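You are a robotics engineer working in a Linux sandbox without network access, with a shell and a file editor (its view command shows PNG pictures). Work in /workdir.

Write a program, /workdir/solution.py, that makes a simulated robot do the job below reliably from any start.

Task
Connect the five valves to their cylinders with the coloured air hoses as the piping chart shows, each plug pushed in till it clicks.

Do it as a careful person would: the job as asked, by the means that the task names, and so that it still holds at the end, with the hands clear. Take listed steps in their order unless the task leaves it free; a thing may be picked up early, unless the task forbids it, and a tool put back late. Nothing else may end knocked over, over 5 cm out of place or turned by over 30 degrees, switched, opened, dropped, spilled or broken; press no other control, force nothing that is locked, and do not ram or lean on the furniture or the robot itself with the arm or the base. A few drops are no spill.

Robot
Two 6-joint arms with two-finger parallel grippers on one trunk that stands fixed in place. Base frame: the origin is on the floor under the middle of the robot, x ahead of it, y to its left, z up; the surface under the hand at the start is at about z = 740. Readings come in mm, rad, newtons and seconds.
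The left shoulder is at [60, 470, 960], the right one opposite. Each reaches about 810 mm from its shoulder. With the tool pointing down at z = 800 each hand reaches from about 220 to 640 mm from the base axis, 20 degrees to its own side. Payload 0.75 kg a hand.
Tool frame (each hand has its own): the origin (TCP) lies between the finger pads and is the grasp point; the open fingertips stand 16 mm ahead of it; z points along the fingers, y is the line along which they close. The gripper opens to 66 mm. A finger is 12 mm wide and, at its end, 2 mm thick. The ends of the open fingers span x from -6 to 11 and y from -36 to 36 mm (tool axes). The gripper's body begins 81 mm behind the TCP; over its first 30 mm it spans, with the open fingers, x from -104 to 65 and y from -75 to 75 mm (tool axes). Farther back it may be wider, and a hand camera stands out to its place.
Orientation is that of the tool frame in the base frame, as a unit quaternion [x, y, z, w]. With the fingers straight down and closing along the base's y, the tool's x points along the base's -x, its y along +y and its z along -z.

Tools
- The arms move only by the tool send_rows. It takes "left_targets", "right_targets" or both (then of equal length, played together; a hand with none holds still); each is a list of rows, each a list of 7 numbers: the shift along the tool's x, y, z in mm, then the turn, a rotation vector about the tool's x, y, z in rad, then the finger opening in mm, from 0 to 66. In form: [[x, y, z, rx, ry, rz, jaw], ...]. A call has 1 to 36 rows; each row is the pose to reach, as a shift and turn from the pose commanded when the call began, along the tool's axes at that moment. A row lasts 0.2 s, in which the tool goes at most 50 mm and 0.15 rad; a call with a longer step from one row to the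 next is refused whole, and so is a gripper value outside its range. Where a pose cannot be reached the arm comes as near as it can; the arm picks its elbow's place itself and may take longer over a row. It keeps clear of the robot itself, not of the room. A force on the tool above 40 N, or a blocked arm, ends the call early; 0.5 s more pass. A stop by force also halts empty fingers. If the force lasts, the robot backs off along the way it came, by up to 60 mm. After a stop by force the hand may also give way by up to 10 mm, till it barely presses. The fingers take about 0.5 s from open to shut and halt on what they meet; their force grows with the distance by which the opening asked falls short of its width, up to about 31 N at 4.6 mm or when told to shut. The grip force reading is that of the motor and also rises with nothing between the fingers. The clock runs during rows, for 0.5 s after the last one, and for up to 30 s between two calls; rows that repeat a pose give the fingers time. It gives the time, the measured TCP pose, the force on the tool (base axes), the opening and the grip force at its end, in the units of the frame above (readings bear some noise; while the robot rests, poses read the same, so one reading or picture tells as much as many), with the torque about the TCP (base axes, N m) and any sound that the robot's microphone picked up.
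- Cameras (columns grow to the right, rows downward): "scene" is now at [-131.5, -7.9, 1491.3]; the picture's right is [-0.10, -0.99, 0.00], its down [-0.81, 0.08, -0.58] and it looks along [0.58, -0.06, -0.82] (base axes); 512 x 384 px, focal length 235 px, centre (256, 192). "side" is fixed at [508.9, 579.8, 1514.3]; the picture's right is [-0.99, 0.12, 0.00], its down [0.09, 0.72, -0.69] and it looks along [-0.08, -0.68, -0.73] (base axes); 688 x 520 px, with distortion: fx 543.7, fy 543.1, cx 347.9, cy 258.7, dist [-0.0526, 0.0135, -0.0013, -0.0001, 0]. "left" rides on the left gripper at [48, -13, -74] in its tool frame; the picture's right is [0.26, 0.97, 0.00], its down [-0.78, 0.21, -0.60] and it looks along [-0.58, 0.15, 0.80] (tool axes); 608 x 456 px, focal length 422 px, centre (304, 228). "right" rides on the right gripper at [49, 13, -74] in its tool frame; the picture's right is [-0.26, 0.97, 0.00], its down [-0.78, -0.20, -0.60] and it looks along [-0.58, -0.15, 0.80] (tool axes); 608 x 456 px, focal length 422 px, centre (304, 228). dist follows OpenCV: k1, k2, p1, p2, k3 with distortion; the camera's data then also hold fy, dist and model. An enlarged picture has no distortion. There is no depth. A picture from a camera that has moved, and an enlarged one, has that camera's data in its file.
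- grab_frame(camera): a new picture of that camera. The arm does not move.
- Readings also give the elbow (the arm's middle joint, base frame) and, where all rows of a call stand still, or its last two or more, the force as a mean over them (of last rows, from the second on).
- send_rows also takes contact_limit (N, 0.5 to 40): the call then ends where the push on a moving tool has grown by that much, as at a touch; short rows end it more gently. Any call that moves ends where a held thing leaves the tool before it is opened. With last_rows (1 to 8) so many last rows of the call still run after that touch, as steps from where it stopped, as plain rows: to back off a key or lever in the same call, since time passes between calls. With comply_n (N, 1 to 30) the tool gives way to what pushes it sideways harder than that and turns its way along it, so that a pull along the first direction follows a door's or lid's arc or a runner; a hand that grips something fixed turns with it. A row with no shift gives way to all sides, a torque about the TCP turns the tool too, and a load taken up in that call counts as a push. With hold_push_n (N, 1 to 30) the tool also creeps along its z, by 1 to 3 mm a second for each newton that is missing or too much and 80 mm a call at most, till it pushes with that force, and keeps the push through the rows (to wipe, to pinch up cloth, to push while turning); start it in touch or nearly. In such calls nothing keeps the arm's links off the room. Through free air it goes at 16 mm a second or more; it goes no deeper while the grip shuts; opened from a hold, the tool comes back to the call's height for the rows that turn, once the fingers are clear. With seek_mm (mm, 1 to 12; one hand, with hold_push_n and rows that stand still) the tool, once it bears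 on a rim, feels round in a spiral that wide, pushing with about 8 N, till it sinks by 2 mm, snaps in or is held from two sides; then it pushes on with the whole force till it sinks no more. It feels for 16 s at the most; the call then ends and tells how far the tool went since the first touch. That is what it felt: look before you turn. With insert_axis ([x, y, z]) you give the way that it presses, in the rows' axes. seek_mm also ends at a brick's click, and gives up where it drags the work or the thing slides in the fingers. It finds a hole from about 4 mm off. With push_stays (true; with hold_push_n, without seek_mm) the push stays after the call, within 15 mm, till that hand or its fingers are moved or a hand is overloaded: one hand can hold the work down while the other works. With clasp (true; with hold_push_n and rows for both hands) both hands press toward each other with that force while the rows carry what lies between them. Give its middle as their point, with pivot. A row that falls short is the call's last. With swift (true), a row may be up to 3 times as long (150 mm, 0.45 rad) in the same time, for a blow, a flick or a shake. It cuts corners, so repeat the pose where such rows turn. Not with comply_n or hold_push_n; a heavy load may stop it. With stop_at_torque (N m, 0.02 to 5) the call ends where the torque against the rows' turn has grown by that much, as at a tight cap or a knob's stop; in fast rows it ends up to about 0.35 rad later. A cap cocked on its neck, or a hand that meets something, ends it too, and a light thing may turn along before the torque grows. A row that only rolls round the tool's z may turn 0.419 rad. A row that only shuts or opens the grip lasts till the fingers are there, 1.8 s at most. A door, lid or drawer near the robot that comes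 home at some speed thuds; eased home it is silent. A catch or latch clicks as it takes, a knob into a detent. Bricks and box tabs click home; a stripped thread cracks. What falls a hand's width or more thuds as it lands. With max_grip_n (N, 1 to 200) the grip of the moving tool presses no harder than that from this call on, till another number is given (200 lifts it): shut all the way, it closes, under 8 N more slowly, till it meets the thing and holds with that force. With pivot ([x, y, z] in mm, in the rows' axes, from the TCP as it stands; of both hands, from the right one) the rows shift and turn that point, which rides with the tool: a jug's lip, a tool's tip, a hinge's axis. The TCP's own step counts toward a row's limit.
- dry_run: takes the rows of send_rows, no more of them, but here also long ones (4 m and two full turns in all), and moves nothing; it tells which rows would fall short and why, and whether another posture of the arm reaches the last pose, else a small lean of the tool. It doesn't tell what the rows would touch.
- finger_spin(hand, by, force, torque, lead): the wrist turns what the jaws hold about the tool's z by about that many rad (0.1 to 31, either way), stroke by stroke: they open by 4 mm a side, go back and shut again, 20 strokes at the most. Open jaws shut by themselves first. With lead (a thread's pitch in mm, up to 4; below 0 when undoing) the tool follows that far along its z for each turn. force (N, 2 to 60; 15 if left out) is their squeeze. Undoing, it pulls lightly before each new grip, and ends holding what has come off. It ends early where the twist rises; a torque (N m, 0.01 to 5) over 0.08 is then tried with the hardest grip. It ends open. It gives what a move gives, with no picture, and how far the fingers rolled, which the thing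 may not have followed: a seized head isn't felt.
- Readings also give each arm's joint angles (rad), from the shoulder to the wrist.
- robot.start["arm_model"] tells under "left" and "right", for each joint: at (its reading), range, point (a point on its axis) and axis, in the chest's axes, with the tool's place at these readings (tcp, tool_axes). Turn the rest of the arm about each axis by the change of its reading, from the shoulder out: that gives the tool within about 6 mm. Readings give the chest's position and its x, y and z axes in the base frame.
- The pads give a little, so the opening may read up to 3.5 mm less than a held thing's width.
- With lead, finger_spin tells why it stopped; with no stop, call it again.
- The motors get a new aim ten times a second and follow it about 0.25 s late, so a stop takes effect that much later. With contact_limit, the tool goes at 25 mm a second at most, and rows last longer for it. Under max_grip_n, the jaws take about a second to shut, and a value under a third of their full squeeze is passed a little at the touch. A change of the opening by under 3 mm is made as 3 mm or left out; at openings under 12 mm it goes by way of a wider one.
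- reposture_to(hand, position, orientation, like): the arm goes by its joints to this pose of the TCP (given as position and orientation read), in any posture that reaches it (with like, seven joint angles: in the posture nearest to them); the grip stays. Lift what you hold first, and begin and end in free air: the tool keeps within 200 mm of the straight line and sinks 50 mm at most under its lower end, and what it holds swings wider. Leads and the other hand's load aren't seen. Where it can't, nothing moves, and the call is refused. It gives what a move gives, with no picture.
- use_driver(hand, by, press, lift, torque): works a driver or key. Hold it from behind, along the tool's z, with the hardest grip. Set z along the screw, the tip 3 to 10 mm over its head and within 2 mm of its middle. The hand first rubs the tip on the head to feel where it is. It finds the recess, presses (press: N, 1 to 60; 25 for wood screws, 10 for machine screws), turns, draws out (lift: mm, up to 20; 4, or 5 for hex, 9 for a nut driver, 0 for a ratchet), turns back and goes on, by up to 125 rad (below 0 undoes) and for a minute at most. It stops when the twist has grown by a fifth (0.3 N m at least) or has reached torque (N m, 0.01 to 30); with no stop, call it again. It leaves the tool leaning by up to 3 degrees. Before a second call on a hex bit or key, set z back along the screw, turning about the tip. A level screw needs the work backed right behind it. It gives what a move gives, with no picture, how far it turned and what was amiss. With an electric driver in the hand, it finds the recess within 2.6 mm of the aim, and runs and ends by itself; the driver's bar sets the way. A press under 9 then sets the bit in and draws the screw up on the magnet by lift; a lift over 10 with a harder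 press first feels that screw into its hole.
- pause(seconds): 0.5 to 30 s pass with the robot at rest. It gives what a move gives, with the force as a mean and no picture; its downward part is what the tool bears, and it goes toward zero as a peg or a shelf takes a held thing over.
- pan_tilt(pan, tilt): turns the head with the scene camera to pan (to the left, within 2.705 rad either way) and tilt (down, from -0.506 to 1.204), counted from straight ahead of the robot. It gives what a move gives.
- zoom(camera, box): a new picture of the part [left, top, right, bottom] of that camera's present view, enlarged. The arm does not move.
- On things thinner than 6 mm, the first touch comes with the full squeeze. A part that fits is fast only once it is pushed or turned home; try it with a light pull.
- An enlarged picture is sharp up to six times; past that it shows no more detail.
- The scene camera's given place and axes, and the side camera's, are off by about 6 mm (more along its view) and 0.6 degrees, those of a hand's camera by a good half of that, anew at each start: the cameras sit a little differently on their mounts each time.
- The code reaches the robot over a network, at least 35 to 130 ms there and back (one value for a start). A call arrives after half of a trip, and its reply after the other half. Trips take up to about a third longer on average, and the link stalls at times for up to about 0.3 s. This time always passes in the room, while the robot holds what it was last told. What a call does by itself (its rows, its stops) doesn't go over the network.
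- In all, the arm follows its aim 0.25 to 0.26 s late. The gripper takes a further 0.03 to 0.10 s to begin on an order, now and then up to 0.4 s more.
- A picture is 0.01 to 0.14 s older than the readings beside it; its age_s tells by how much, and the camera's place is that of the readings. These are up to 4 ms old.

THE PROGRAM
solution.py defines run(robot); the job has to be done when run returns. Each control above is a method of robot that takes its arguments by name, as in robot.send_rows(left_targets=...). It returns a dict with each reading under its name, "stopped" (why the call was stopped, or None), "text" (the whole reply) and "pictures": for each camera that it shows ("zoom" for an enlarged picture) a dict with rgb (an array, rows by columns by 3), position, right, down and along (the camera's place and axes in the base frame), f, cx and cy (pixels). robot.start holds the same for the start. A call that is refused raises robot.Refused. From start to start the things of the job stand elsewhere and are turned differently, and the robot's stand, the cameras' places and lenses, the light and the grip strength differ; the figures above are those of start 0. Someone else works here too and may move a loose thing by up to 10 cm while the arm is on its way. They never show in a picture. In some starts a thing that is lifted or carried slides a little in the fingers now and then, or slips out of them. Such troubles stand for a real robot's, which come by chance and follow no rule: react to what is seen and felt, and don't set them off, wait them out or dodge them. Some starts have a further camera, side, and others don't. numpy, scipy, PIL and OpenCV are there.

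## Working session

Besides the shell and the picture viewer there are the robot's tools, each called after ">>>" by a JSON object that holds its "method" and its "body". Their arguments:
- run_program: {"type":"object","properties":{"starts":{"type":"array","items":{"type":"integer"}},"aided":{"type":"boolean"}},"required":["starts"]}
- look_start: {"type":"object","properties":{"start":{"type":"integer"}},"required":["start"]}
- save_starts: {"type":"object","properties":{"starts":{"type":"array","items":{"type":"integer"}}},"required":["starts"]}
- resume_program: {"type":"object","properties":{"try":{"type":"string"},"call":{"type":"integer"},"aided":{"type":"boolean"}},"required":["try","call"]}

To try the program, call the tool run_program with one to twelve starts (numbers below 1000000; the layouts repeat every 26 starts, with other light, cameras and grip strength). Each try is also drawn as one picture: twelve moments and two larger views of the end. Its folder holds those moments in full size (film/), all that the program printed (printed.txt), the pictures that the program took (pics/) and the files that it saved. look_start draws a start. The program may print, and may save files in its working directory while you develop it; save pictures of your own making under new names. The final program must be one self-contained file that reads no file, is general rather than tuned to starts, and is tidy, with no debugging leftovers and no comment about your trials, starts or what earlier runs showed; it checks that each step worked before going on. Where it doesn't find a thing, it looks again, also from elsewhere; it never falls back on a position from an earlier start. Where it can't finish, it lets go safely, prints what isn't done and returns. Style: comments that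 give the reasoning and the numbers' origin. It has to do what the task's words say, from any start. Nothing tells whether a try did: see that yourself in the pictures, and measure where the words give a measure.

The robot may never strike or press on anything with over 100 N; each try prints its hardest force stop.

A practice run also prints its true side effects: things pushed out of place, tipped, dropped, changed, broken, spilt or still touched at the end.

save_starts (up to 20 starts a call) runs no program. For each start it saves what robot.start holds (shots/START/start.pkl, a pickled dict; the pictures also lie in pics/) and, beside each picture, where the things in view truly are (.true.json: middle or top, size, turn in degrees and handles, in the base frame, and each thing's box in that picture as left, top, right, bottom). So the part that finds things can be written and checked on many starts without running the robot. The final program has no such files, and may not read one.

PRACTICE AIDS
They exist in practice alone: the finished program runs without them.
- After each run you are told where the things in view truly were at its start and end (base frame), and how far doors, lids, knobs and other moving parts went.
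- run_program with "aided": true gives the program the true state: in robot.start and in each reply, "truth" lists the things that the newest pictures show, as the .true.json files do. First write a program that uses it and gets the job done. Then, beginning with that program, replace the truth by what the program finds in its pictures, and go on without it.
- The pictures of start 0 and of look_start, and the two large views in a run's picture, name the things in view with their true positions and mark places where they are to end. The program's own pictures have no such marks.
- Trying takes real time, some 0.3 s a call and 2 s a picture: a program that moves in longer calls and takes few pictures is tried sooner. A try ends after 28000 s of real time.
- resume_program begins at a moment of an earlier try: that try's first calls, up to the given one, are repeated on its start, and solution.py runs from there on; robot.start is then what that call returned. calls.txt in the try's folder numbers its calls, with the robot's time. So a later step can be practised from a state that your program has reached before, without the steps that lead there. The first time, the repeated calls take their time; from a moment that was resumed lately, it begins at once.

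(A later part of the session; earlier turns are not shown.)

>>> {"method": "run_program", "body": {"starts": [104,107,109,110,111,112,113,115,118,122,123,139]}}

```text
start 104: the program ran to its end; ended at 979 s after 671 calls; force stops 0; side effects: none; picture: runs/034_start104/film.png
truly, at the start (base frame, mm): red air hose middle [429.0, -146.0, 745.0]; red hose plug middle [398.0, 78.0, 748.0], turned -173.0 degrees; red hose plug middle [460.0, -370.0, 748.0], turned -173.0 degrees; blue air hose middle [310.0, 13.0, 745.0]; blue hose plug middle [325.0, 239.0, 748.0], turned -5.0 degrees; blue hose plug middle [298.0, -213.0, 748.0], turned 176.0 degrees; yellow air hose middle [503.0, -91.0, 745.0]; yellow hose plug middle [508.0, 136.0, 748.0], turned 179.0 degrees; yellow hose plug middle [498.0, -317.0, 748.0], turned 178.0 degrees; black air hose middle [366.0, -151.0, 745.0]; black hose plug middle [327.0, 72.0, 748.0], turned -173.0 degrees; black hose plug middle [408.0, -373.0, 748.0], turned -171.0 degrees; green air hose middle [472.0, -29.0, 745.0]; green hose plug middle [460.0, 197.0, 748.0], turned -178.0 degrees; green hose plug middle [482.0, -255.0, 748.0], turned -178.0 degrees
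truly, at the end (base frame, mm): red air hose middle [417.0, 127.0, 763.0]; red hose plug middle [531.0, 54.0, 780.0], turned -87.0 degrees; red hose plug middle [531.0, 205.0, 780.0], turned -93.0 degrees; blue air hose middle [420.0, -90.0, 768.0]; blue hose plug middle [531.0, -195.0, 780.0], turned -87.0 degrees; blue hose plug middle [531.0, 12.0, 780.0], turned -91.0 degrees; yellow air hose middle [418.0, 55.0, 761.0]; yellow hose plug middle [531.0, -30.0, 780.0], turned -90.0 degrees; yellow hose plug middle [531.0, 135.0, 780.0], turned -92.0 degrees; black air hose middle [428.0, -196.0, 767.0]; black hose plug middle [531.0, -325.0, 780.0], turned 55.0 degrees; black hose plug middle [531.0, -72.0, 780.0], turned -94.0 degrees; green air hose middle [417.0, -179.0, 761.0]; green hose plug middle [531.0, -260.0, 780.0], turned -9.0 degrees; green hose plug middle [531.0, -114.0, 780.0], turned -92.0 degrees; red tape gun middle [459.0, 427.0, 769.0], turned 5.0 degrees
seated 10 steps 14 cpu 79 real 1103

start 107: the program ran to its end; ended at 905 s after 601 calls; force stops 1, the hardest at 44 N; side effects: none; picture: runs/034_start107/film.png
truly, at the start (base frame, mm): red air hose middle [419.0, -26.0, 745.0]; red hose plug middle [423.0, 201.0, 748.0], turned 177.0 degrees; red hose plug middle [415.0, -252.0, 748.0], turned -57.0 degrees; blue air hose middle [322.0, -205.0, 745.0]; blue hose plug middle [304.0, 21.0, 748.0], turned 5.0 degrees; blue hose plug middle [341.0, -431.0, 748.0], turned -176.0 degrees; yellow air hose middle [493.0, 5.0, 745.0]; yellow hose plug middle [507.0, 231.0, 748.0], turned 174.0 degrees; yellow hose plug middle [481.0, -222.0, 748.0], turned 176.0 degrees; black air hose middle [394.0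, -125.0, 746.0]; black hose plug middle [343.0, 95.0, 747.0], turned -166.0 degrees; black hose plug middle [449.0, -345.0, 748.0], turned 7.0 degrees; green air hose middle [464.0, -158.0, 750.0]; green hose plug middle [544.0, 45.0, 793.0], turned 29.0 degrees; green hose plug middle [400.0, -374.0, 747.0], turned 167.0 degrees
truly, at the end (base frame, mm): red air hose middle [416.0, 84.0, 760.0]; red hose plug middle [531.0, 4.0, 780.0], turned 88.0 degrees; red hose plug middle [530.0, 155.0, 780.0], turned 93.0 degrees; blue air hose middle [421.0, -139.0, 763.0]; blue hose plug middle [531.0, -245.0, 780.0], turned 90.0 degrees; blue hose plug middle [531.0, -38.0, 780.0], turned 94.0 degrees; yellow air hose middle [416.0, 6.0, 766.0]; yellow hose plug middle [531.0, -80.0, 780.0], turned -87.0 degrees; yellow hose plug middle [531.0, 85.0, 780.0], turned -90.0 degrees; black air hose middle [429.0, -245.0, 760.0]; black hose plug middle [531.0, -375.0, 780.0], turned 88.0 degrees; black hose plug middle [531.0, -122.0, 780.0], turned 93.0 degrees; green air hose middle [416.0, -234.0, 761.0]; green hose plug middle [531.0, -310.0, 780.0], turned 89.0 degrees; green hose plug middle [531.0, -164.0, 780.0], turned 90.0 degrees; red tape gun middle [459.0, 377.0, 769.0], turned 5.0 degrees
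seated 10 steps 13 cpu 95 real 1028

start 109: the program ran to its end; ended at 1368 s after 957 calls; force stops 0; side effects: none; picture: runs/034_start109/film.png
truly, at the start (base frame, mm): red air hose middle [425.0, -186.0, 745.0]; red hose plug middle [427.0, 41.0, 748.0], turned 2.0 degrees; red hose plug middle [423.0, -412.0, 748.0], turned 179.0 degrees; blue air hose middle [341.0, -33.0, 745.0]; blue hose plug middle [352.0, 192.0, 747.0], turned 180.0 degrees; blue hose plug middle [285.0, -246.0, 748.0], turned -38.0 degrees; yellow air hose middle [462.0, -147.0, 745.0]; yellow hose plug middle [465.0, 80.0, 748.0], turned 179.0 degrees; yellow hose plug middle [459.0, -373.0, 748.0], turned 179.0 degrees; black air hose middle [345.0, -194.0, 747.0]; black hose plug middle [504.0, -59.0, 747.0], turned 115.0 degrees; black hose plug middle [284.0, -400.0, 747.0], turned -1.0 degrees; green air hose middle [409.0, -91.0, 745.0]; green hose plug middle [419.0, 135.0, 748.0], turned 177.0 degrees; green hose plug middle [400.0, -318.0, 748.0], turned 176.0 degrees
truly, at the end (base frame, mm): red air hose middle [417.0, 84.0, 761.0]; red hose plug middle [531.0, 4.0, 780.0], turned -91.0 degrees; red hose plug middle [531.0, 155.0, 780.0], turned -97.0 degrees; blue air hose middle [422.0, -144.0, 760.0]; blue hose plug middle [531.0, -245.0, 780.0], turned -85.0 degrees; blue hose plug middle [531.0, -38.0, 780.0], turned -91.0 degrees; yellow air hose middle [417.0, 7.0, 766.0]; yellow hose plug middle [531.0, -80.0, 780.0], turned -89.0 degrees; yellow hose plug middle [531.0, 85.0, 780.0], turned -90.0 degrees; black air hose middle [429.0, -246.0, 761.0]; black hose plug middle [531.0, -375.0, 779.0], turned 83.0 degrees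; black hose plug middle [531.0, -122.0, 780.0], turned 92.0 degrees; green air hose middle [362.0, -216.0, 755.0]; green hose plug middle [257.0, -27.0, 748.0], turned 22.0 degrees; green hose plug middle [530.0, -310.0, 780.0], turned -90.0 degrees; red tape gun middle [459.0, 377.0, 769.0], turned 5.0 degrees
seated 9 steps 26 cpu 173 real 1554

start 110: the program ran to its end; ended at 922 s after 614 calls; force stops 0; side effects: none; picture: runs/034_start110/film.png
truly, at the start (base frame, mm): red air hose middle [492.0, -10.0, 748.0]; red hose plug middle [453.0, 213.0, 747.0], turned 12.0 degrees; red hose plug middle [524.0, -232.0, 748.0], turned -162.0 degrees; blue air hose middle [300.0, -53.0, 745.0]; blue hose plug middle [318.0, 173.0, 748.0], turned -4.0 degrees; blue hose plug middle [283.0, -279.0, 748.0], turned 175.0 degrees; yellow air hose middle [436.0, -11.0, 746.0]; yellow hose plug middle [503.0, 202.0, 748.0], turned -36.0 degrees; yellow hose plug middle [424.0, -235.0, 747.0], turned -174.0 degrees; black air hose middle [333.0, -183.0, 745.0]; black hose plug middle [326.0, 43.0, 748.0], turned -179.0 degrees; black hose plug middle [340.0, -409.0, 748.0], turned -179.0 degrees; green air hose middle [503.0, -140.0, 745.0]; green hose plug middle [520.0, 83.0, 747.0], turned -10.0 degrees; green hose plug middle [482.0, -365.0, 747.0], turned 174.0 degrees
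truly, at the end (base frame, mm): red air hose middle [416.0, 82.0, 766.0]; red hose plug middle [531.0, 4.0, 780.0], turned -91.0 degrees; red hose plug middle [531.0, 155.0, 780.0], turned -91.0 degrees; blue air hose middle [420.0, -140.0, 769.0]; blue hose plug middle [530.0, -245.0, 780.0], turned -91.0 degrees; blue hose plug middle [531.0, -38.0, 780.0], turned -91.0 degrees; yellow air hose middle [418.0, 7.0, 761.0]; yellow hose plug middle [531.0, -80.0, 780.0], turned -89.0 degrees; yellow hose plug middle [531.0, 85.0, 780.0], turned -90.0 degrees; black air hose middle [428.0, -246.0, 767.0]; black hose plug middle [531.0, -375.0, 780.0], turned -89.0 degrees; black hose plug middle [531.0, -122.0, 780.0], turned -90.0 degrees; green air hose middle [417.0, -232.0, 761.0]; green hose plug middle [531.0, -310.0, 780.0], turned 87.0 degrees; green hose plug middle [531.0, -164.0, 780.0], turned -91.0 degrees; red tape gun middle [459.0, 377.0, 769.0], turned 5.0 degrees
seated 10 steps 12 cpu 80 real 1017

start 111: the program ran to its end; ended at 1062 s after 770 calls; force stops 0; side effects: none; picture: runs/034_start111/film.png
truly, at the start (base frame, mm): red air hose middle [505.0, -123.0, 746.0]; red hose plug middle [534.0, 99.0, 747.0], turned 168.0 degrees; red hose plug middle [510.0, -349.0, 747.0], turned 2.0 degrees; blue air hose middle [307.0, 45.0, 745.0]; blue hose plug middle [335.0, 270.0, 748.0], turned -7.0 degrees; blue hose plug middle [278.0, -179.0, 748.0], turned 172.0 degrees; yellow air hose middle [497.0, 44.0, 745.0]; yellow hose plug middle [496.0, 270.0, 748.0], turned 179.0 degrees; yellow hose plug middle [482.0, -180.0, 748.0], turned -60.0 degrees; black air hose middle [349.0, 65.0, 745.0]; black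 hose plug middle [373.0, 290.0, 748.0], turned 156.0 degrees; black hose plug middle [334.0, -161.0, 748.0], turned 175.0 degrees; green air hose middle [373.0, -55.0, 745.0]; green hose plug middle [380.0, 170.0, 748.0], turned 172.0 degrees; green hose plug middle [377.0, -282.0, 748.0], turned -179.0 degrees
truly, at the end (base frame, mm): red air hose middle [416.0, 135.0, 764.0]; red hose plug middle [531.0, 54.0, 780.0], turned -33.0 degrees; red hose plug middle [531.0, 205.0, 780.0], turned 88.0 degrees; blue air hose middle [421.0, -88.0, 766.0]; blue hose plug middle [531.0, -195.0, 780.0], turned 89.0 degrees; blue hose plug middle [531.0, 12.0, 780.0], turned 118.0 degrees; yellow air hose middle [417.0, 57.0, 762.0]; yellow hose plug middle [531.0, -30.0, 780.0], turned 89.0 degrees; yellow hose plug middle [531.0, 135.0, 780.0], turned 91.0 degrees; black air hose middle [428.0, -196.0, 767.0]; black hose plug middle [531.0, -325.0, 780.0], turned -90.0 degrees; black hose plug middle [531.0, -72.0, 780.0], turned -90.0 degrees; green air hose middle [416.0, -183.0, 761.0]; green hose plug middle [531.0, -260.0, 780.0], turned 90.0 degrees; green hose plug middle [531.0, -114.0, 780.0], turned 103.0 degrees; red tape gun middle [455.0, 427.0, 769.0], turned 2.0 degrees
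seated 10 steps 15 cpu 74 real 1121

start 112: the program ran to its end; ended at 1057 s after 705 calls; force stops 0; side effects: none; picture: runs/034_start112/film.png
truly, at the start (base frame, mm): red air hose middle [419.0, -170.0, 745.0]; red hose plug middle [373.0, 52.0, 748.0], turned -169.0 degrees; red hose plug middle [464.0, -392.0, 748.0], turned -169.0 degrees; blue air hose middle [255.0, -90.0, 745.0]; blue hose plug middle [256.0, 137.0, 748.0], turned 0.0 degrees; blue hose plug middle [254.0, -316.0, 748.0], turned 179.0 degrees; yellow air hose middle [464.0, -43.0, 745.0]; yellow hose plug middle [465.0, 184.0, 748.0], turned 179.0 degrees; yellow hose plug middle [463.0, -269.0, 748.0], turned 179.0 degrees; black air hose middle [346.0, -178.0, 747.0]; black hose plug middle [280.0, 38.0, 747.0], turned 15.0 degrees; black hose plug middle [408.0, -396.0, 747.0], turned -164.0 degrees; green air hose middle [355.0, -94.0, 745.0]; green hose plug middle [324.0, 127.0, 748.0], turned -161.0 degrees; green hose plug middle [317.0, -312.0, 748.0], turned -20.0 degrees
truly, at the end (base frame, mm): red air hose middle [366.0, 134.0, 762.0]; red hose plug middle [481.0, 54.0, 780.0], turned 88.0 degrees; red hose plug middle [481.0, 205.0, 780.0], turned 89.0 degrees; blue air hose middle [371.0, -89.0, 766.0]; blue hose plug middle [481.0, -195.0, 780.0], turned -90.0 degrees; blue hose plug middle [481.0, 12.0, 780.0], turned -90.0 degrees; yellow air hose middle [367.0, 57.0, 761.0]; yellow hose plug middle [481.0, -30.0, 780.0], turned 89.0 degrees; yellow hose plug middle [481.0, 135.0, 780.0], turned 93.0 degrees; black air hose middle [380.0, -195.0, 760.0]; black hose plug middle [481.0, -325.0, 780.0], turned -89.0 degrees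; black hose plug middle [481.0, -72.0, 780.0], turned -92.0 degrees; green air hose middle [366.0, -183.0, 762.0]; green hose plug middle [481.0, -260.0, 780.0], turned 91.0 degrees; green hose plug middle [481.0, -114.0, 780.0], turned 91.0 degrees; red tape gun middle [409.0, 427.0, 769.0], turned 5.0 degrees
seated 10 steps 15 cpu 98 real 1214

start 113: the program ran to its end; ended at 970 s after 655 calls; force stops 0; side effects: none; picture: runs/034_start113/film.png
truly, at the start (base frame, mm): red air hose middle [377.0, -9.0, 745.0]; red hose plug middle [350.0, 215.0, 747.0], turned -178.0 degrees; red hose plug middle [440.0, -226.0, 747.0], turned 19.0 degrees; blue air hose middle [283.0, -89.0, 745.0]; blue hose plug middle [276.0, 137.0, 748.0], turned 2.0 degrees; blue hose plug middle [291.0, -316.0, 748.0], turned -178.0 degrees; yellow air hose middle [508.0, -53.0, 745.0]; yellow hose plug middle [509.0, 173.0, 748.0], turned 179.0 degrees; yellow hose plug middle [507.0, -280.0, 748.0], turned 179.0 degrees; black air hose middle [388.0, 70.0, 746.0]; black hose plug middle [425.0, 292.0, 748.0], turned -10.0 degrees; black hose plug middle [324.0, -147.0, 747.0], turned 161.0 degrees; green air hose middle [426.0, -69.0, 745.0]; green hose plug middle [382.0, 149.0, 747.0], turned 18.0 degrees; green hose plug middle [398.0, -289.0, 747.0], turned 164.0 degrees
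truly, at the end (base frame, mm): red air hose middle [416.0, 134.0, 762.0]; red hose plug middle [531.0, 54.0, 780.0], turned 88.0 degrees; red hose plug middle [531.0, 205.0, 780.0], turned 91.0 degrees; blue air hose middle [420.0, -89.0, 766.0]; blue hose plug middle [531.0, -195.0, 779.0], turned -85.0 degrees; blue hose plug middle [531.0, 12.0, 780.0], turned -93.0 degrees; yellow air hose middle [418.0, 57.0, 761.0]; yellow hose plug middle [531.0, -30.0, 780.0], turned -89.0 degrees; yellow hose plug middle [531.0, 135.0, 780.0], turned -93.0 degrees; black air hose middle [428.0, -200.0, 767.0]; black hose plug middle [531.0, -325.0, 780.0], turned -90.0 degrees; black hose plug middle [531.0, -72.0, 780.0], turned -89.0 degrees; green air hose middle [417.0, -182.0, 761.0]; green hose plug middle [531.0, -260.0, 780.0], turned -75.0 degrees; green hose plug middle [531.0, -114.0, 780.0], turned -92.0 degrees; red tape gun middle [459.0, 427.0, 769.0], turned 5.0 degrees
seated 10 steps 14 cpu 78 real 1052

start 115: the program ran to its end; ended at 957 s after 674 calls; force stops 0; side effects: none; picture: runs/034_start115/film.png
truly, at the start (base frame, mm): red air hose middle [440.0, -194.0, 745.0]; red hose plug middle [415.0, 31.0, 748.0], turned 6.0 degrees; red hose plug middle [478.0, -417.0, 748.0], turned -168.0 degrees; blue air hose middle [295.0, -136.0, 745.0]; blue hose plug middle [301.0, 90.0, 748.0], turned -1.0 degrees; yellow air hose middle [471.0, -128.0, 746.0]; yellow hose plug middle [498.0, 97.0, 747.0], turned 175.0 degrees; yellow hose plug middle [429.0, -350.0, 748.0], turned -23.0 degrees; black air hose middle [325.0, -5.0, 745.0]; black hose plug middle [328.0, 221.0, 748.0], turned 179.0 degrees; black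 hose plug middle [323.0, -232.0, 748.0], turned 179.0 degrees; green air hose middle [387.0, -117.0, 745.0]; green hose plug middle [363.0, 108.0, 748.0], turned -177.0 degrees; green hose plug middle [408.0, -343.0, 748.0], turned -177.0 degrees
truly, at the end (base frame, mm): red air hose middle [416.0, 127.0, 766.0]; red hose plug middle [531.0, 54.0, 780.0], turned -92.0 degrees; red hose plug middle [531.0, 206.0, 780.0], turned -91.0 degrees; blue air hose middle [421.0, -90.0, 765.0]; blue hose plug middle [531.0, -195.0, 780.0], turned -88.0 degrees; yellow air hose middle [418.0, 57.0, 761.0]; yellow hose plug middle [531.0, -30.0, 780.0], turned -90.0 degrees; yellow hose plug middle [531.0, 135.0, 780.0], turned -92.0 degrees; black air hose middle [428.0, -196.0, 768.0]; black hose plug middle [532.0, -325.0, 780.0], turned -90.0 degrees; black hose plug middle [531.0, -72.0, 780.0], turned -91.0 degrees; green air hose middle [416.0, -183.0, 761.0]; green hose plug middle [531.0, -260.0, 780.0], turned -86.0 degrees; green hose plug middle [531.0, -114.0, 780.0], turned -92.0 degrees; red tape gun middle [458.0, 427.0, 769.0], turned 5.0 degrees; brown carton back bottom flap middle [343.0, 660.0, 751.0], turned to 0.0 degrees (shut 90.0, open 0.0)
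truly, parts that move: brown carton back bottom flap turns from 90 (shut) to 0 (open) degrees: 0 at the start, 0 to 0 on the way, 0 at the end
seated 10 steps 13 cpu 73 real 1035

start 118: the program ran to its end; ended at 958 s after 664 calls; force stops 1, the hardest at 40 N; side effects: none; picture: runs/034_start118/film.png
truly, at the start (base frame, mm): red air hose middle [414.0, -60.0, 747.0]; red hose plug middle [413.0, 167.0, 747.0], turned 2.0 degrees; red hose plug middle [394.0, -284.0, 754.0], turned 164.0 degrees; blue air hose middle [322.0, 0.0, 745.0]; blue hose plug middle [331.0, 226.0, 748.0], turned -2.0 degrees; blue hose plug middle [312.0, -226.0, 748.0], turned 177.0 degrees; yellow air hose middle [507.0, -32.0, 745.0]; yellow hose plug middle [515.0, 195.0, 748.0], turned 178.0 degrees; yellow hose plug middle [498.0, -258.0, 748.0], turned -1.0 degrees; black air hose middle [462.0, -162.0, 748.0]; black hose plug middle [529.0, 51.0, 747.0], turned -8.0 degrees; black hose plug middle [344.0, -353.0, 749.0], turned 145.0 degrees; green air hose middle [403.0, -155.0, 745.0]; green hose plug middle [363.0, 67.0, 748.0], turned -174.0 degrees; green hose plug middle [452.0, -376.0, 748.0], turned -170.0 degrees
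truly, at the end (base frame, mm): red air hose middle [416.0, 136.0, 763.0]; red hose plug middle [531.0, 54.0, 780.0], turned -88.0 degrees; red hose plug middle [531.0, 205.0, 780.0], turned 89.0 degrees; blue air hose middle [420.0, -89.0, 768.0]; blue hose plug middle [531.0, -195.0, 780.0], turned -90.0 degrees; blue hose plug middle [531.0, 12.0, 780.0], turned -90.0 degrees; yellow air hose middle [417.0, 56.0, 761.0]; yellow hose plug middle [531.0, -30.0, 780.0], turned -86.0 degrees; yellow hose plug middle [531.0, 135.0, 780.0], turned 115.0 degrees; black air hose middle [429.0, -200.0, 762.0]; black hose plug middle [531.0, -325.0, 780.0], turned -91.0 degrees; black hose plug middle [531.0, -72.0, 780.0], turned -89.0 degrees; green air hose middle [416.0, -182.0, 764.0]; green hose plug middle [531.0, -260.0, 780.0], turned 88.0 degrees; green hose plug middle [531.0, -114.0, 780.0], turned 91.0 degrees; red tape gun middle [459.0, 427.0, 769.0], turned 5.0 degrees
seated 10 steps 12 cpu 67 real 1060

start 122: the program ran to its end; ended at 1064 s after 683 calls; force stops 0; side effects: none; picture: runs/034_start122/film.png
truly, at the start (base frame, mm): red air hose middle [347.0, -173.0, 748.0]; red hose plug middle [350.0, 54.0, 748.0], turned -3.0 degrees; red hose plug middle [335.0, -399.0, 748.0], turned 177.0 degrees; blue air hose middle [249.0, -19.0, 745.0]; blue hose plug middle [234.0, 207.0, 748.0], turned 4.0 degrees; blue hose plug middle [263.0, -245.0, 748.0], turned -177.0 degrees; yellow air hose middle [420.0, -188.0, 745.0]; yellow hose plug middle [420.0, 39.0, 748.0], turned 177.0 degrees; yellow hose plug middle [412.0, -413.0, 748.0], turned 174.0 degrees; black air hose middle [372.0, -116.0, 748.0]; black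 hose plug middle [256.0, 78.0, 748.0], turned -139.0 degrees; black hose plug middle [459.0, -323.0, 748.0], turned 8.0 degrees; green air hose middle [309.0, -64.0, 745.0]; green hose plug middle [299.0, 163.0, 748.0], turned -179.0 degrees; green hose plug middle [323.0, -290.0, 748.0], turned 6.0 degrees
truly, at the end (base frame, mm): red air hose middle [367.0, 83.0, 762.0]; red hose plug middle [481.0, 4.0, 780.0], turned -90.0 degrees; red hose plug middle [481.0, 155.0, 780.0], turned -91.0 degrees; blue air hose middle [371.0, -139.0, 763.0]; blue hose plug middle [481.0, -245.0, 780.0], turned 88.0 degrees; blue hose plug middle [481.0, -38.0, 780.0], turned 94.0 degrees; yellow air hose middle [367.0, 7.0, 762.0]; yellow hose plug middle [481.0, -80.0, 780.0], turned 88.0 degrees; yellow hose plug middle [481.0, 85.0, 780.0], turned -140.0 degrees; black air hose middle [378.0, -248.0, 768.0]; black hose plug middle [481.0, -375.0, 780.0], turned -89.0 degrees; black hose plug middle [481.0, -122.0, 780.0], turned -90.0 degrees; green air hose middle [367.0, -234.0, 761.0]; green hose plug middle [481.0, -310.0, 780.0], turned 90.0 degrees; green hose plug middle [481.0, -164.0, 780.0], turned 92.0 degrees; red tape gun middle [409.0, 377.0, 769.0], turned 5.0 degrees
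seated 10 steps 17 cpu 129 real 1248

start 123: the program ran to its end; ended at 947 s after 640 calls; force stops 0; side effects: none; picture: runs/034_start123/film.png
truly, at the start (base frame, mm): red air hose middle [396.0, -140.0, 745.0]; red hose plug middle [416.0, 86.0, 747.0], turned -2.0 degrees; red hose plug middle [369.0, -365.0, 747.0], turned 175.0 degrees; blue air hose middle [293.0, -64.0, 745.0]; blue hose plug middle [278.0, 162.0, 747.0], turned 2.0 degrees; blue hose plug middle [321.0, -289.0, 747.0], turned -164.0 degrees; yellow air hose middle [507.0, 74.0, 745.0]; yellow hose plug middle [503.0, 300.0, 747.0], turned 6.0 degrees; yellow hose plug middle [487.0, -152.0, 747.0], turned 173.0 degrees; black air hose middle [317.0, -130.0, 745.0]; black hose plug middle [351.0, 93.0, 748.0], turned 160.0 degrees; black hose plug middle [278.0, -353.0, 748.0], turned 166.0 degrees; green air hose middle [354.0, 52.0, 747.0]; green hose plug middle [384.0, 274.0, 747.0], turned 0.0 degrees; green hose plug middle [261.0, -148.0, 747.0], turned 148.0 degrees; red tape gun middle [459.0, 427.0, 769.0], turned 5.0 degrees
truly, at the end (base frame, mm): red air hose middle [415.0, 133.0, 770.0]; red hose plug middle [531.0, 54.0, 780.0], turned -90.0 degrees; red hose plug middle [531.0, 205.0, 780.0], turned 86.0 degrees; blue air hose middle [421.0, -89.0, 765.0]; blue hose plug middle [531.0, -195.0, 780.0], turned -89.0 degrees; blue hose plug middle [531.0, 12.0, 780.0], turned -91.0 degrees; yellow air hose middle [418.0, 56.0, 761.0]; yellow hose plug middle [531.0, -30.0, 780.0], turned -89.0 degrees; yellow hose plug middle [531.0, 135.0, 780.0], turned -91.0 degrees; black air hose middle [428.0, -194.0, 770.0]; black hose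 plug middle [532.0, -325.0, 780.0], turned 89.0 degrees; black hose plug middle [531.0, -72.0, 780.0], turned 91.0 degrees; green air hose middle [417.0, -182.0, 761.0]; green hose plug middle [531.0, -260.0, 780.0], turned -89.0 degrees; green hose plug middle [531.0, -114.0, 780.0], turned -91.0 degrees; red tape gun middle [459.0, 426.0, 769.0], turned 5.0 degrees
seated 10 steps 13 cpu 75 real 1047

start 139: the program ran to its end; ended at 886 s after 564 calls; force stops 0; side effects: none; picture: runs/034_start139/film.png
truly, at the start (base frame, mm): red air hose middle [377.0, -9.0, 745.0]; red hose plug middle [350.0, 215.0, 747.0], turned -178.0 degrees; red hose plug middle [440.0, -226.0, 747.0], turned 19.0 degrees; blue air hose middle [283.0, -89.0, 745.0]; blue hose plug middle [276.0, 137.0, 748.0], turned 2.0 degrees; blue hose plug middle [291.0, -316.0, 748.0], turned -178.0 degrees; yellow air hose middle [508.0, -53.0, 745.0]; yellow hose plug middle [509.0, 173.0, 748.0], turned 179.0 degrees; yellow hose plug middle [507.0, -280.0, 748.0], turned 179.0 degrees; black air hose middle [388.0, 70.0, 746.0]; black hose plug middle [425.0, 292.0, 748.0], turned -10.0 degrees; black hose plug middle [324.0, -147.0, 747.0], turned 161.0 degrees; green air hose middle [426.0, -69.0, 745.0]; green hose plug middle [382.0, 149.0, 747.0], turned 18.0 degrees; green hose plug middle [398.0, -289.0, 747.0], turned 164.0 degrees
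truly, at the end (base frame, mm): red air hose middle [416.0, 135.0, 762.0]; red hose plug middle [531.0, 54.0, 780.0], turned 87.0 degrees; red hose plug middle [532.0, 205.0, 780.0], turned 90.0 degrees; blue air hose middle [420.0, -88.0, 769.0]; blue hose plug middle [531.0, -195.0, 780.0], turned 83.0 degrees; blue hose plug middle [531.0, 12.0, 780.0], turned -101.0 degrees; yellow air hose middle [417.0, 57.0, 761.0]; yellow hose plug middle [531.0, -30.0, 780.0], turned 86.0 degrees; yellow hose plug middle [531.0, 135.0, 780.0], turned 92.0 degrees; black air hose middle [428.0, -201.0, 767.0]; black hose plug middle [531.0, -325.0, 780.0], turned -90.0 degrees; black hose plug middle [531.0, -72.0, 780.0], turned -89.0 degrees; green air hose middle [417.0, -181.0, 761.0]; green hose plug middle [531.0, -260.0, 780.0], turned 63.0 degrees; green hose plug middle [531.0, -114.0, 780.0], turned -92.0 degrees; red tape gun middle [459.0, 426.0, 769.0], turned 6.0 degrees
seated 10 steps 11 cpu 62 real 916
```

```bash
cd /workdir; ls; wc -l src/*.py; ./sum.sh runs/034_start109 | cut -c1-220
```

```text
build.sh
cal15.pkl
cal15b.pkl
e.py
e6.py
e7.py
e8.py
e9.py
e_a.py
e_b.py
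ed.py
fing3.py
keep_solution.py
kid.py
kin.py
last.py
lib1.py
mfit.py
mk.sh
mont.py
o1.txt
o2.txt
old
pics
plugs15.pkl
pobs.pkl
prog.py
racks15.pkl
rod.py
runs
sfm.pkl
sfm.py
shots
solution.py
src
start0
start0_model.py
sum.sh
t1.py
t10.py
t11.py
t12.py
t13.py
t14.py
t15.py
t16.py
t17.py
t18.py
t19.py
t2.py
t20.py
t21.py
t22.py
t23.py
t24.py
t25.py
t26.py
t27.py
t28.py
t29.py
t3.py
t30.py
t31.py
t32.py
t33.py
t34.py
t35.py
t36.py
t37.py
t38.py
t39.py
t4.py
t40.py
t41.py
t42.py
t43.py
t44.py
t45.py
t46.py
t47.py
t48.py
t5.py
t6.py
t7.py
t8.py
t9.py
util.py
v
views0.pkl
vis.py
   123 src/dev.py
   162 src/p1_geometry.py
   197 src/p2_vision.py
   257 src/p3_models.py
   257 src/p4_scene.py
   264 src/p5_hand.py
   256 src/p6_plan.py
   727 src/p7_job.py
    29 src/x1.py
    17 src/x2.py
     2 src/x3.py
    14 src/x4.py
  2305 total
== runs/034_start109

  PIN left blue [-189 271 -31] yaw 91 pitch 0 lean 20 roll 0 cost 0
44 R black D [-256 -326] -90 l40 r0 cr 0.00 c156 PLUG far [-150 -382] x x + OK
134 R black LIFT [-178 -379] -77 l40 r0 cr 0.00 c-188 PLUG x + OK
203 R blue B [-192 -181] -92 l40 r0 cr 0.00 c199 PLUG far [-150 -298] + OK
253 R blue L3 [-168 -288] -73 l40 r0 cr 0.00 c-200 PLUG x x + OK
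330 L red A [-114 121] 91 l0 r0 cr 0.13 c234 LAY [-167 241] 91 
  PIN right green [-144 -240 -31] yaw -90 pitch 0 lean 20 roll 0 cost 13
366 L red A [-173 243] 96 l40 r-12 cr 0.00 c218 PLUG far [-130 354] + OK
426 L red L1 [-201 404] 84 l40 r0 cr 0.00 c-182 PLUG + OK
469 R green E [-131 -226] -72 l40 r0 cr 1.00 c267 !it is not where it was
480 R green E [-131 -226] -72 l20 r0 cr 1.00 c153 !it is not where it was
491 R green E [-131 -226] -72 l40 r0 cr 1.00 c233 !it is not where it was
502 R green E [-131 -226] -72 l40 r-12 cr 1.00 c289 !it is not where it was
513 L yellow C [-83 155] 84 l0 r0 cr 0.00 c308 LAY [-141 195] 59 
  PIN left green [-123 213 -31] yaw 84 pitch 0 lean 20 roll 0 cost 61
549 R yellow L2 [-80 -237] -76 l40 r0 cr 0.00 c277 PLUG far [-150 -175] x x + OK
639 R yellow C [-206 -166] -85 l40 r0 cr 0.00 c-200 PLUG + OK
681 R green E [-133 -49] -83 l0 r0 BARE cr 0.00 c376 LAY [-219 -169] -83 
703 R green E [-175 -154] 26 l0 r0 BARE cr 0.00 c337 LAY [-141 -314] 26 
725 R green E [-47 -246] 67 l40 r-12 cr 0.00 c253 !something is in the way of a finger
754 R green E [-54 -226] 58 l40 r0 cr 0.00 c374 !it is not where it was
765 R green E [-54 -226] 57 l40 r0 cr 0.00 c431 !it is not where it was
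776 R green E [-103 -299] 47 l0 r0 BARE cr 0.00 c521 !the fingers shut to 1 mm
797 R green L4 [-125 -320] 20 l0 r0 BARE cr 0.00 c537 LAY [-167 -400] 20 
818 R green E [-68 -375] 26 l40 r0 cr 0.00 c483 PLUG far [-150 -424] !the port is out of reach with this grip LAY [-66 -375] 26 
843 R green E [-209 -143] 76 l40 r0 cr 0.00 c530 PLUG far [-150 -424] !the port is out of reach with this grip LAY [-207 -142] 76 
867 R green L4 [-62 -380] 24 l40 r0 cr 0.00 c586 LAY [-115 -340] 24 
889 R green L4 [-113 -341] 26 l40 r12 cr 0.00 c539 PLUG + OK
932 R green E [-281 50] 108 l40 r0 cr 0.00 c300 PLUG !the port is out of reach with this grip LAY [-281 51] 111 
```

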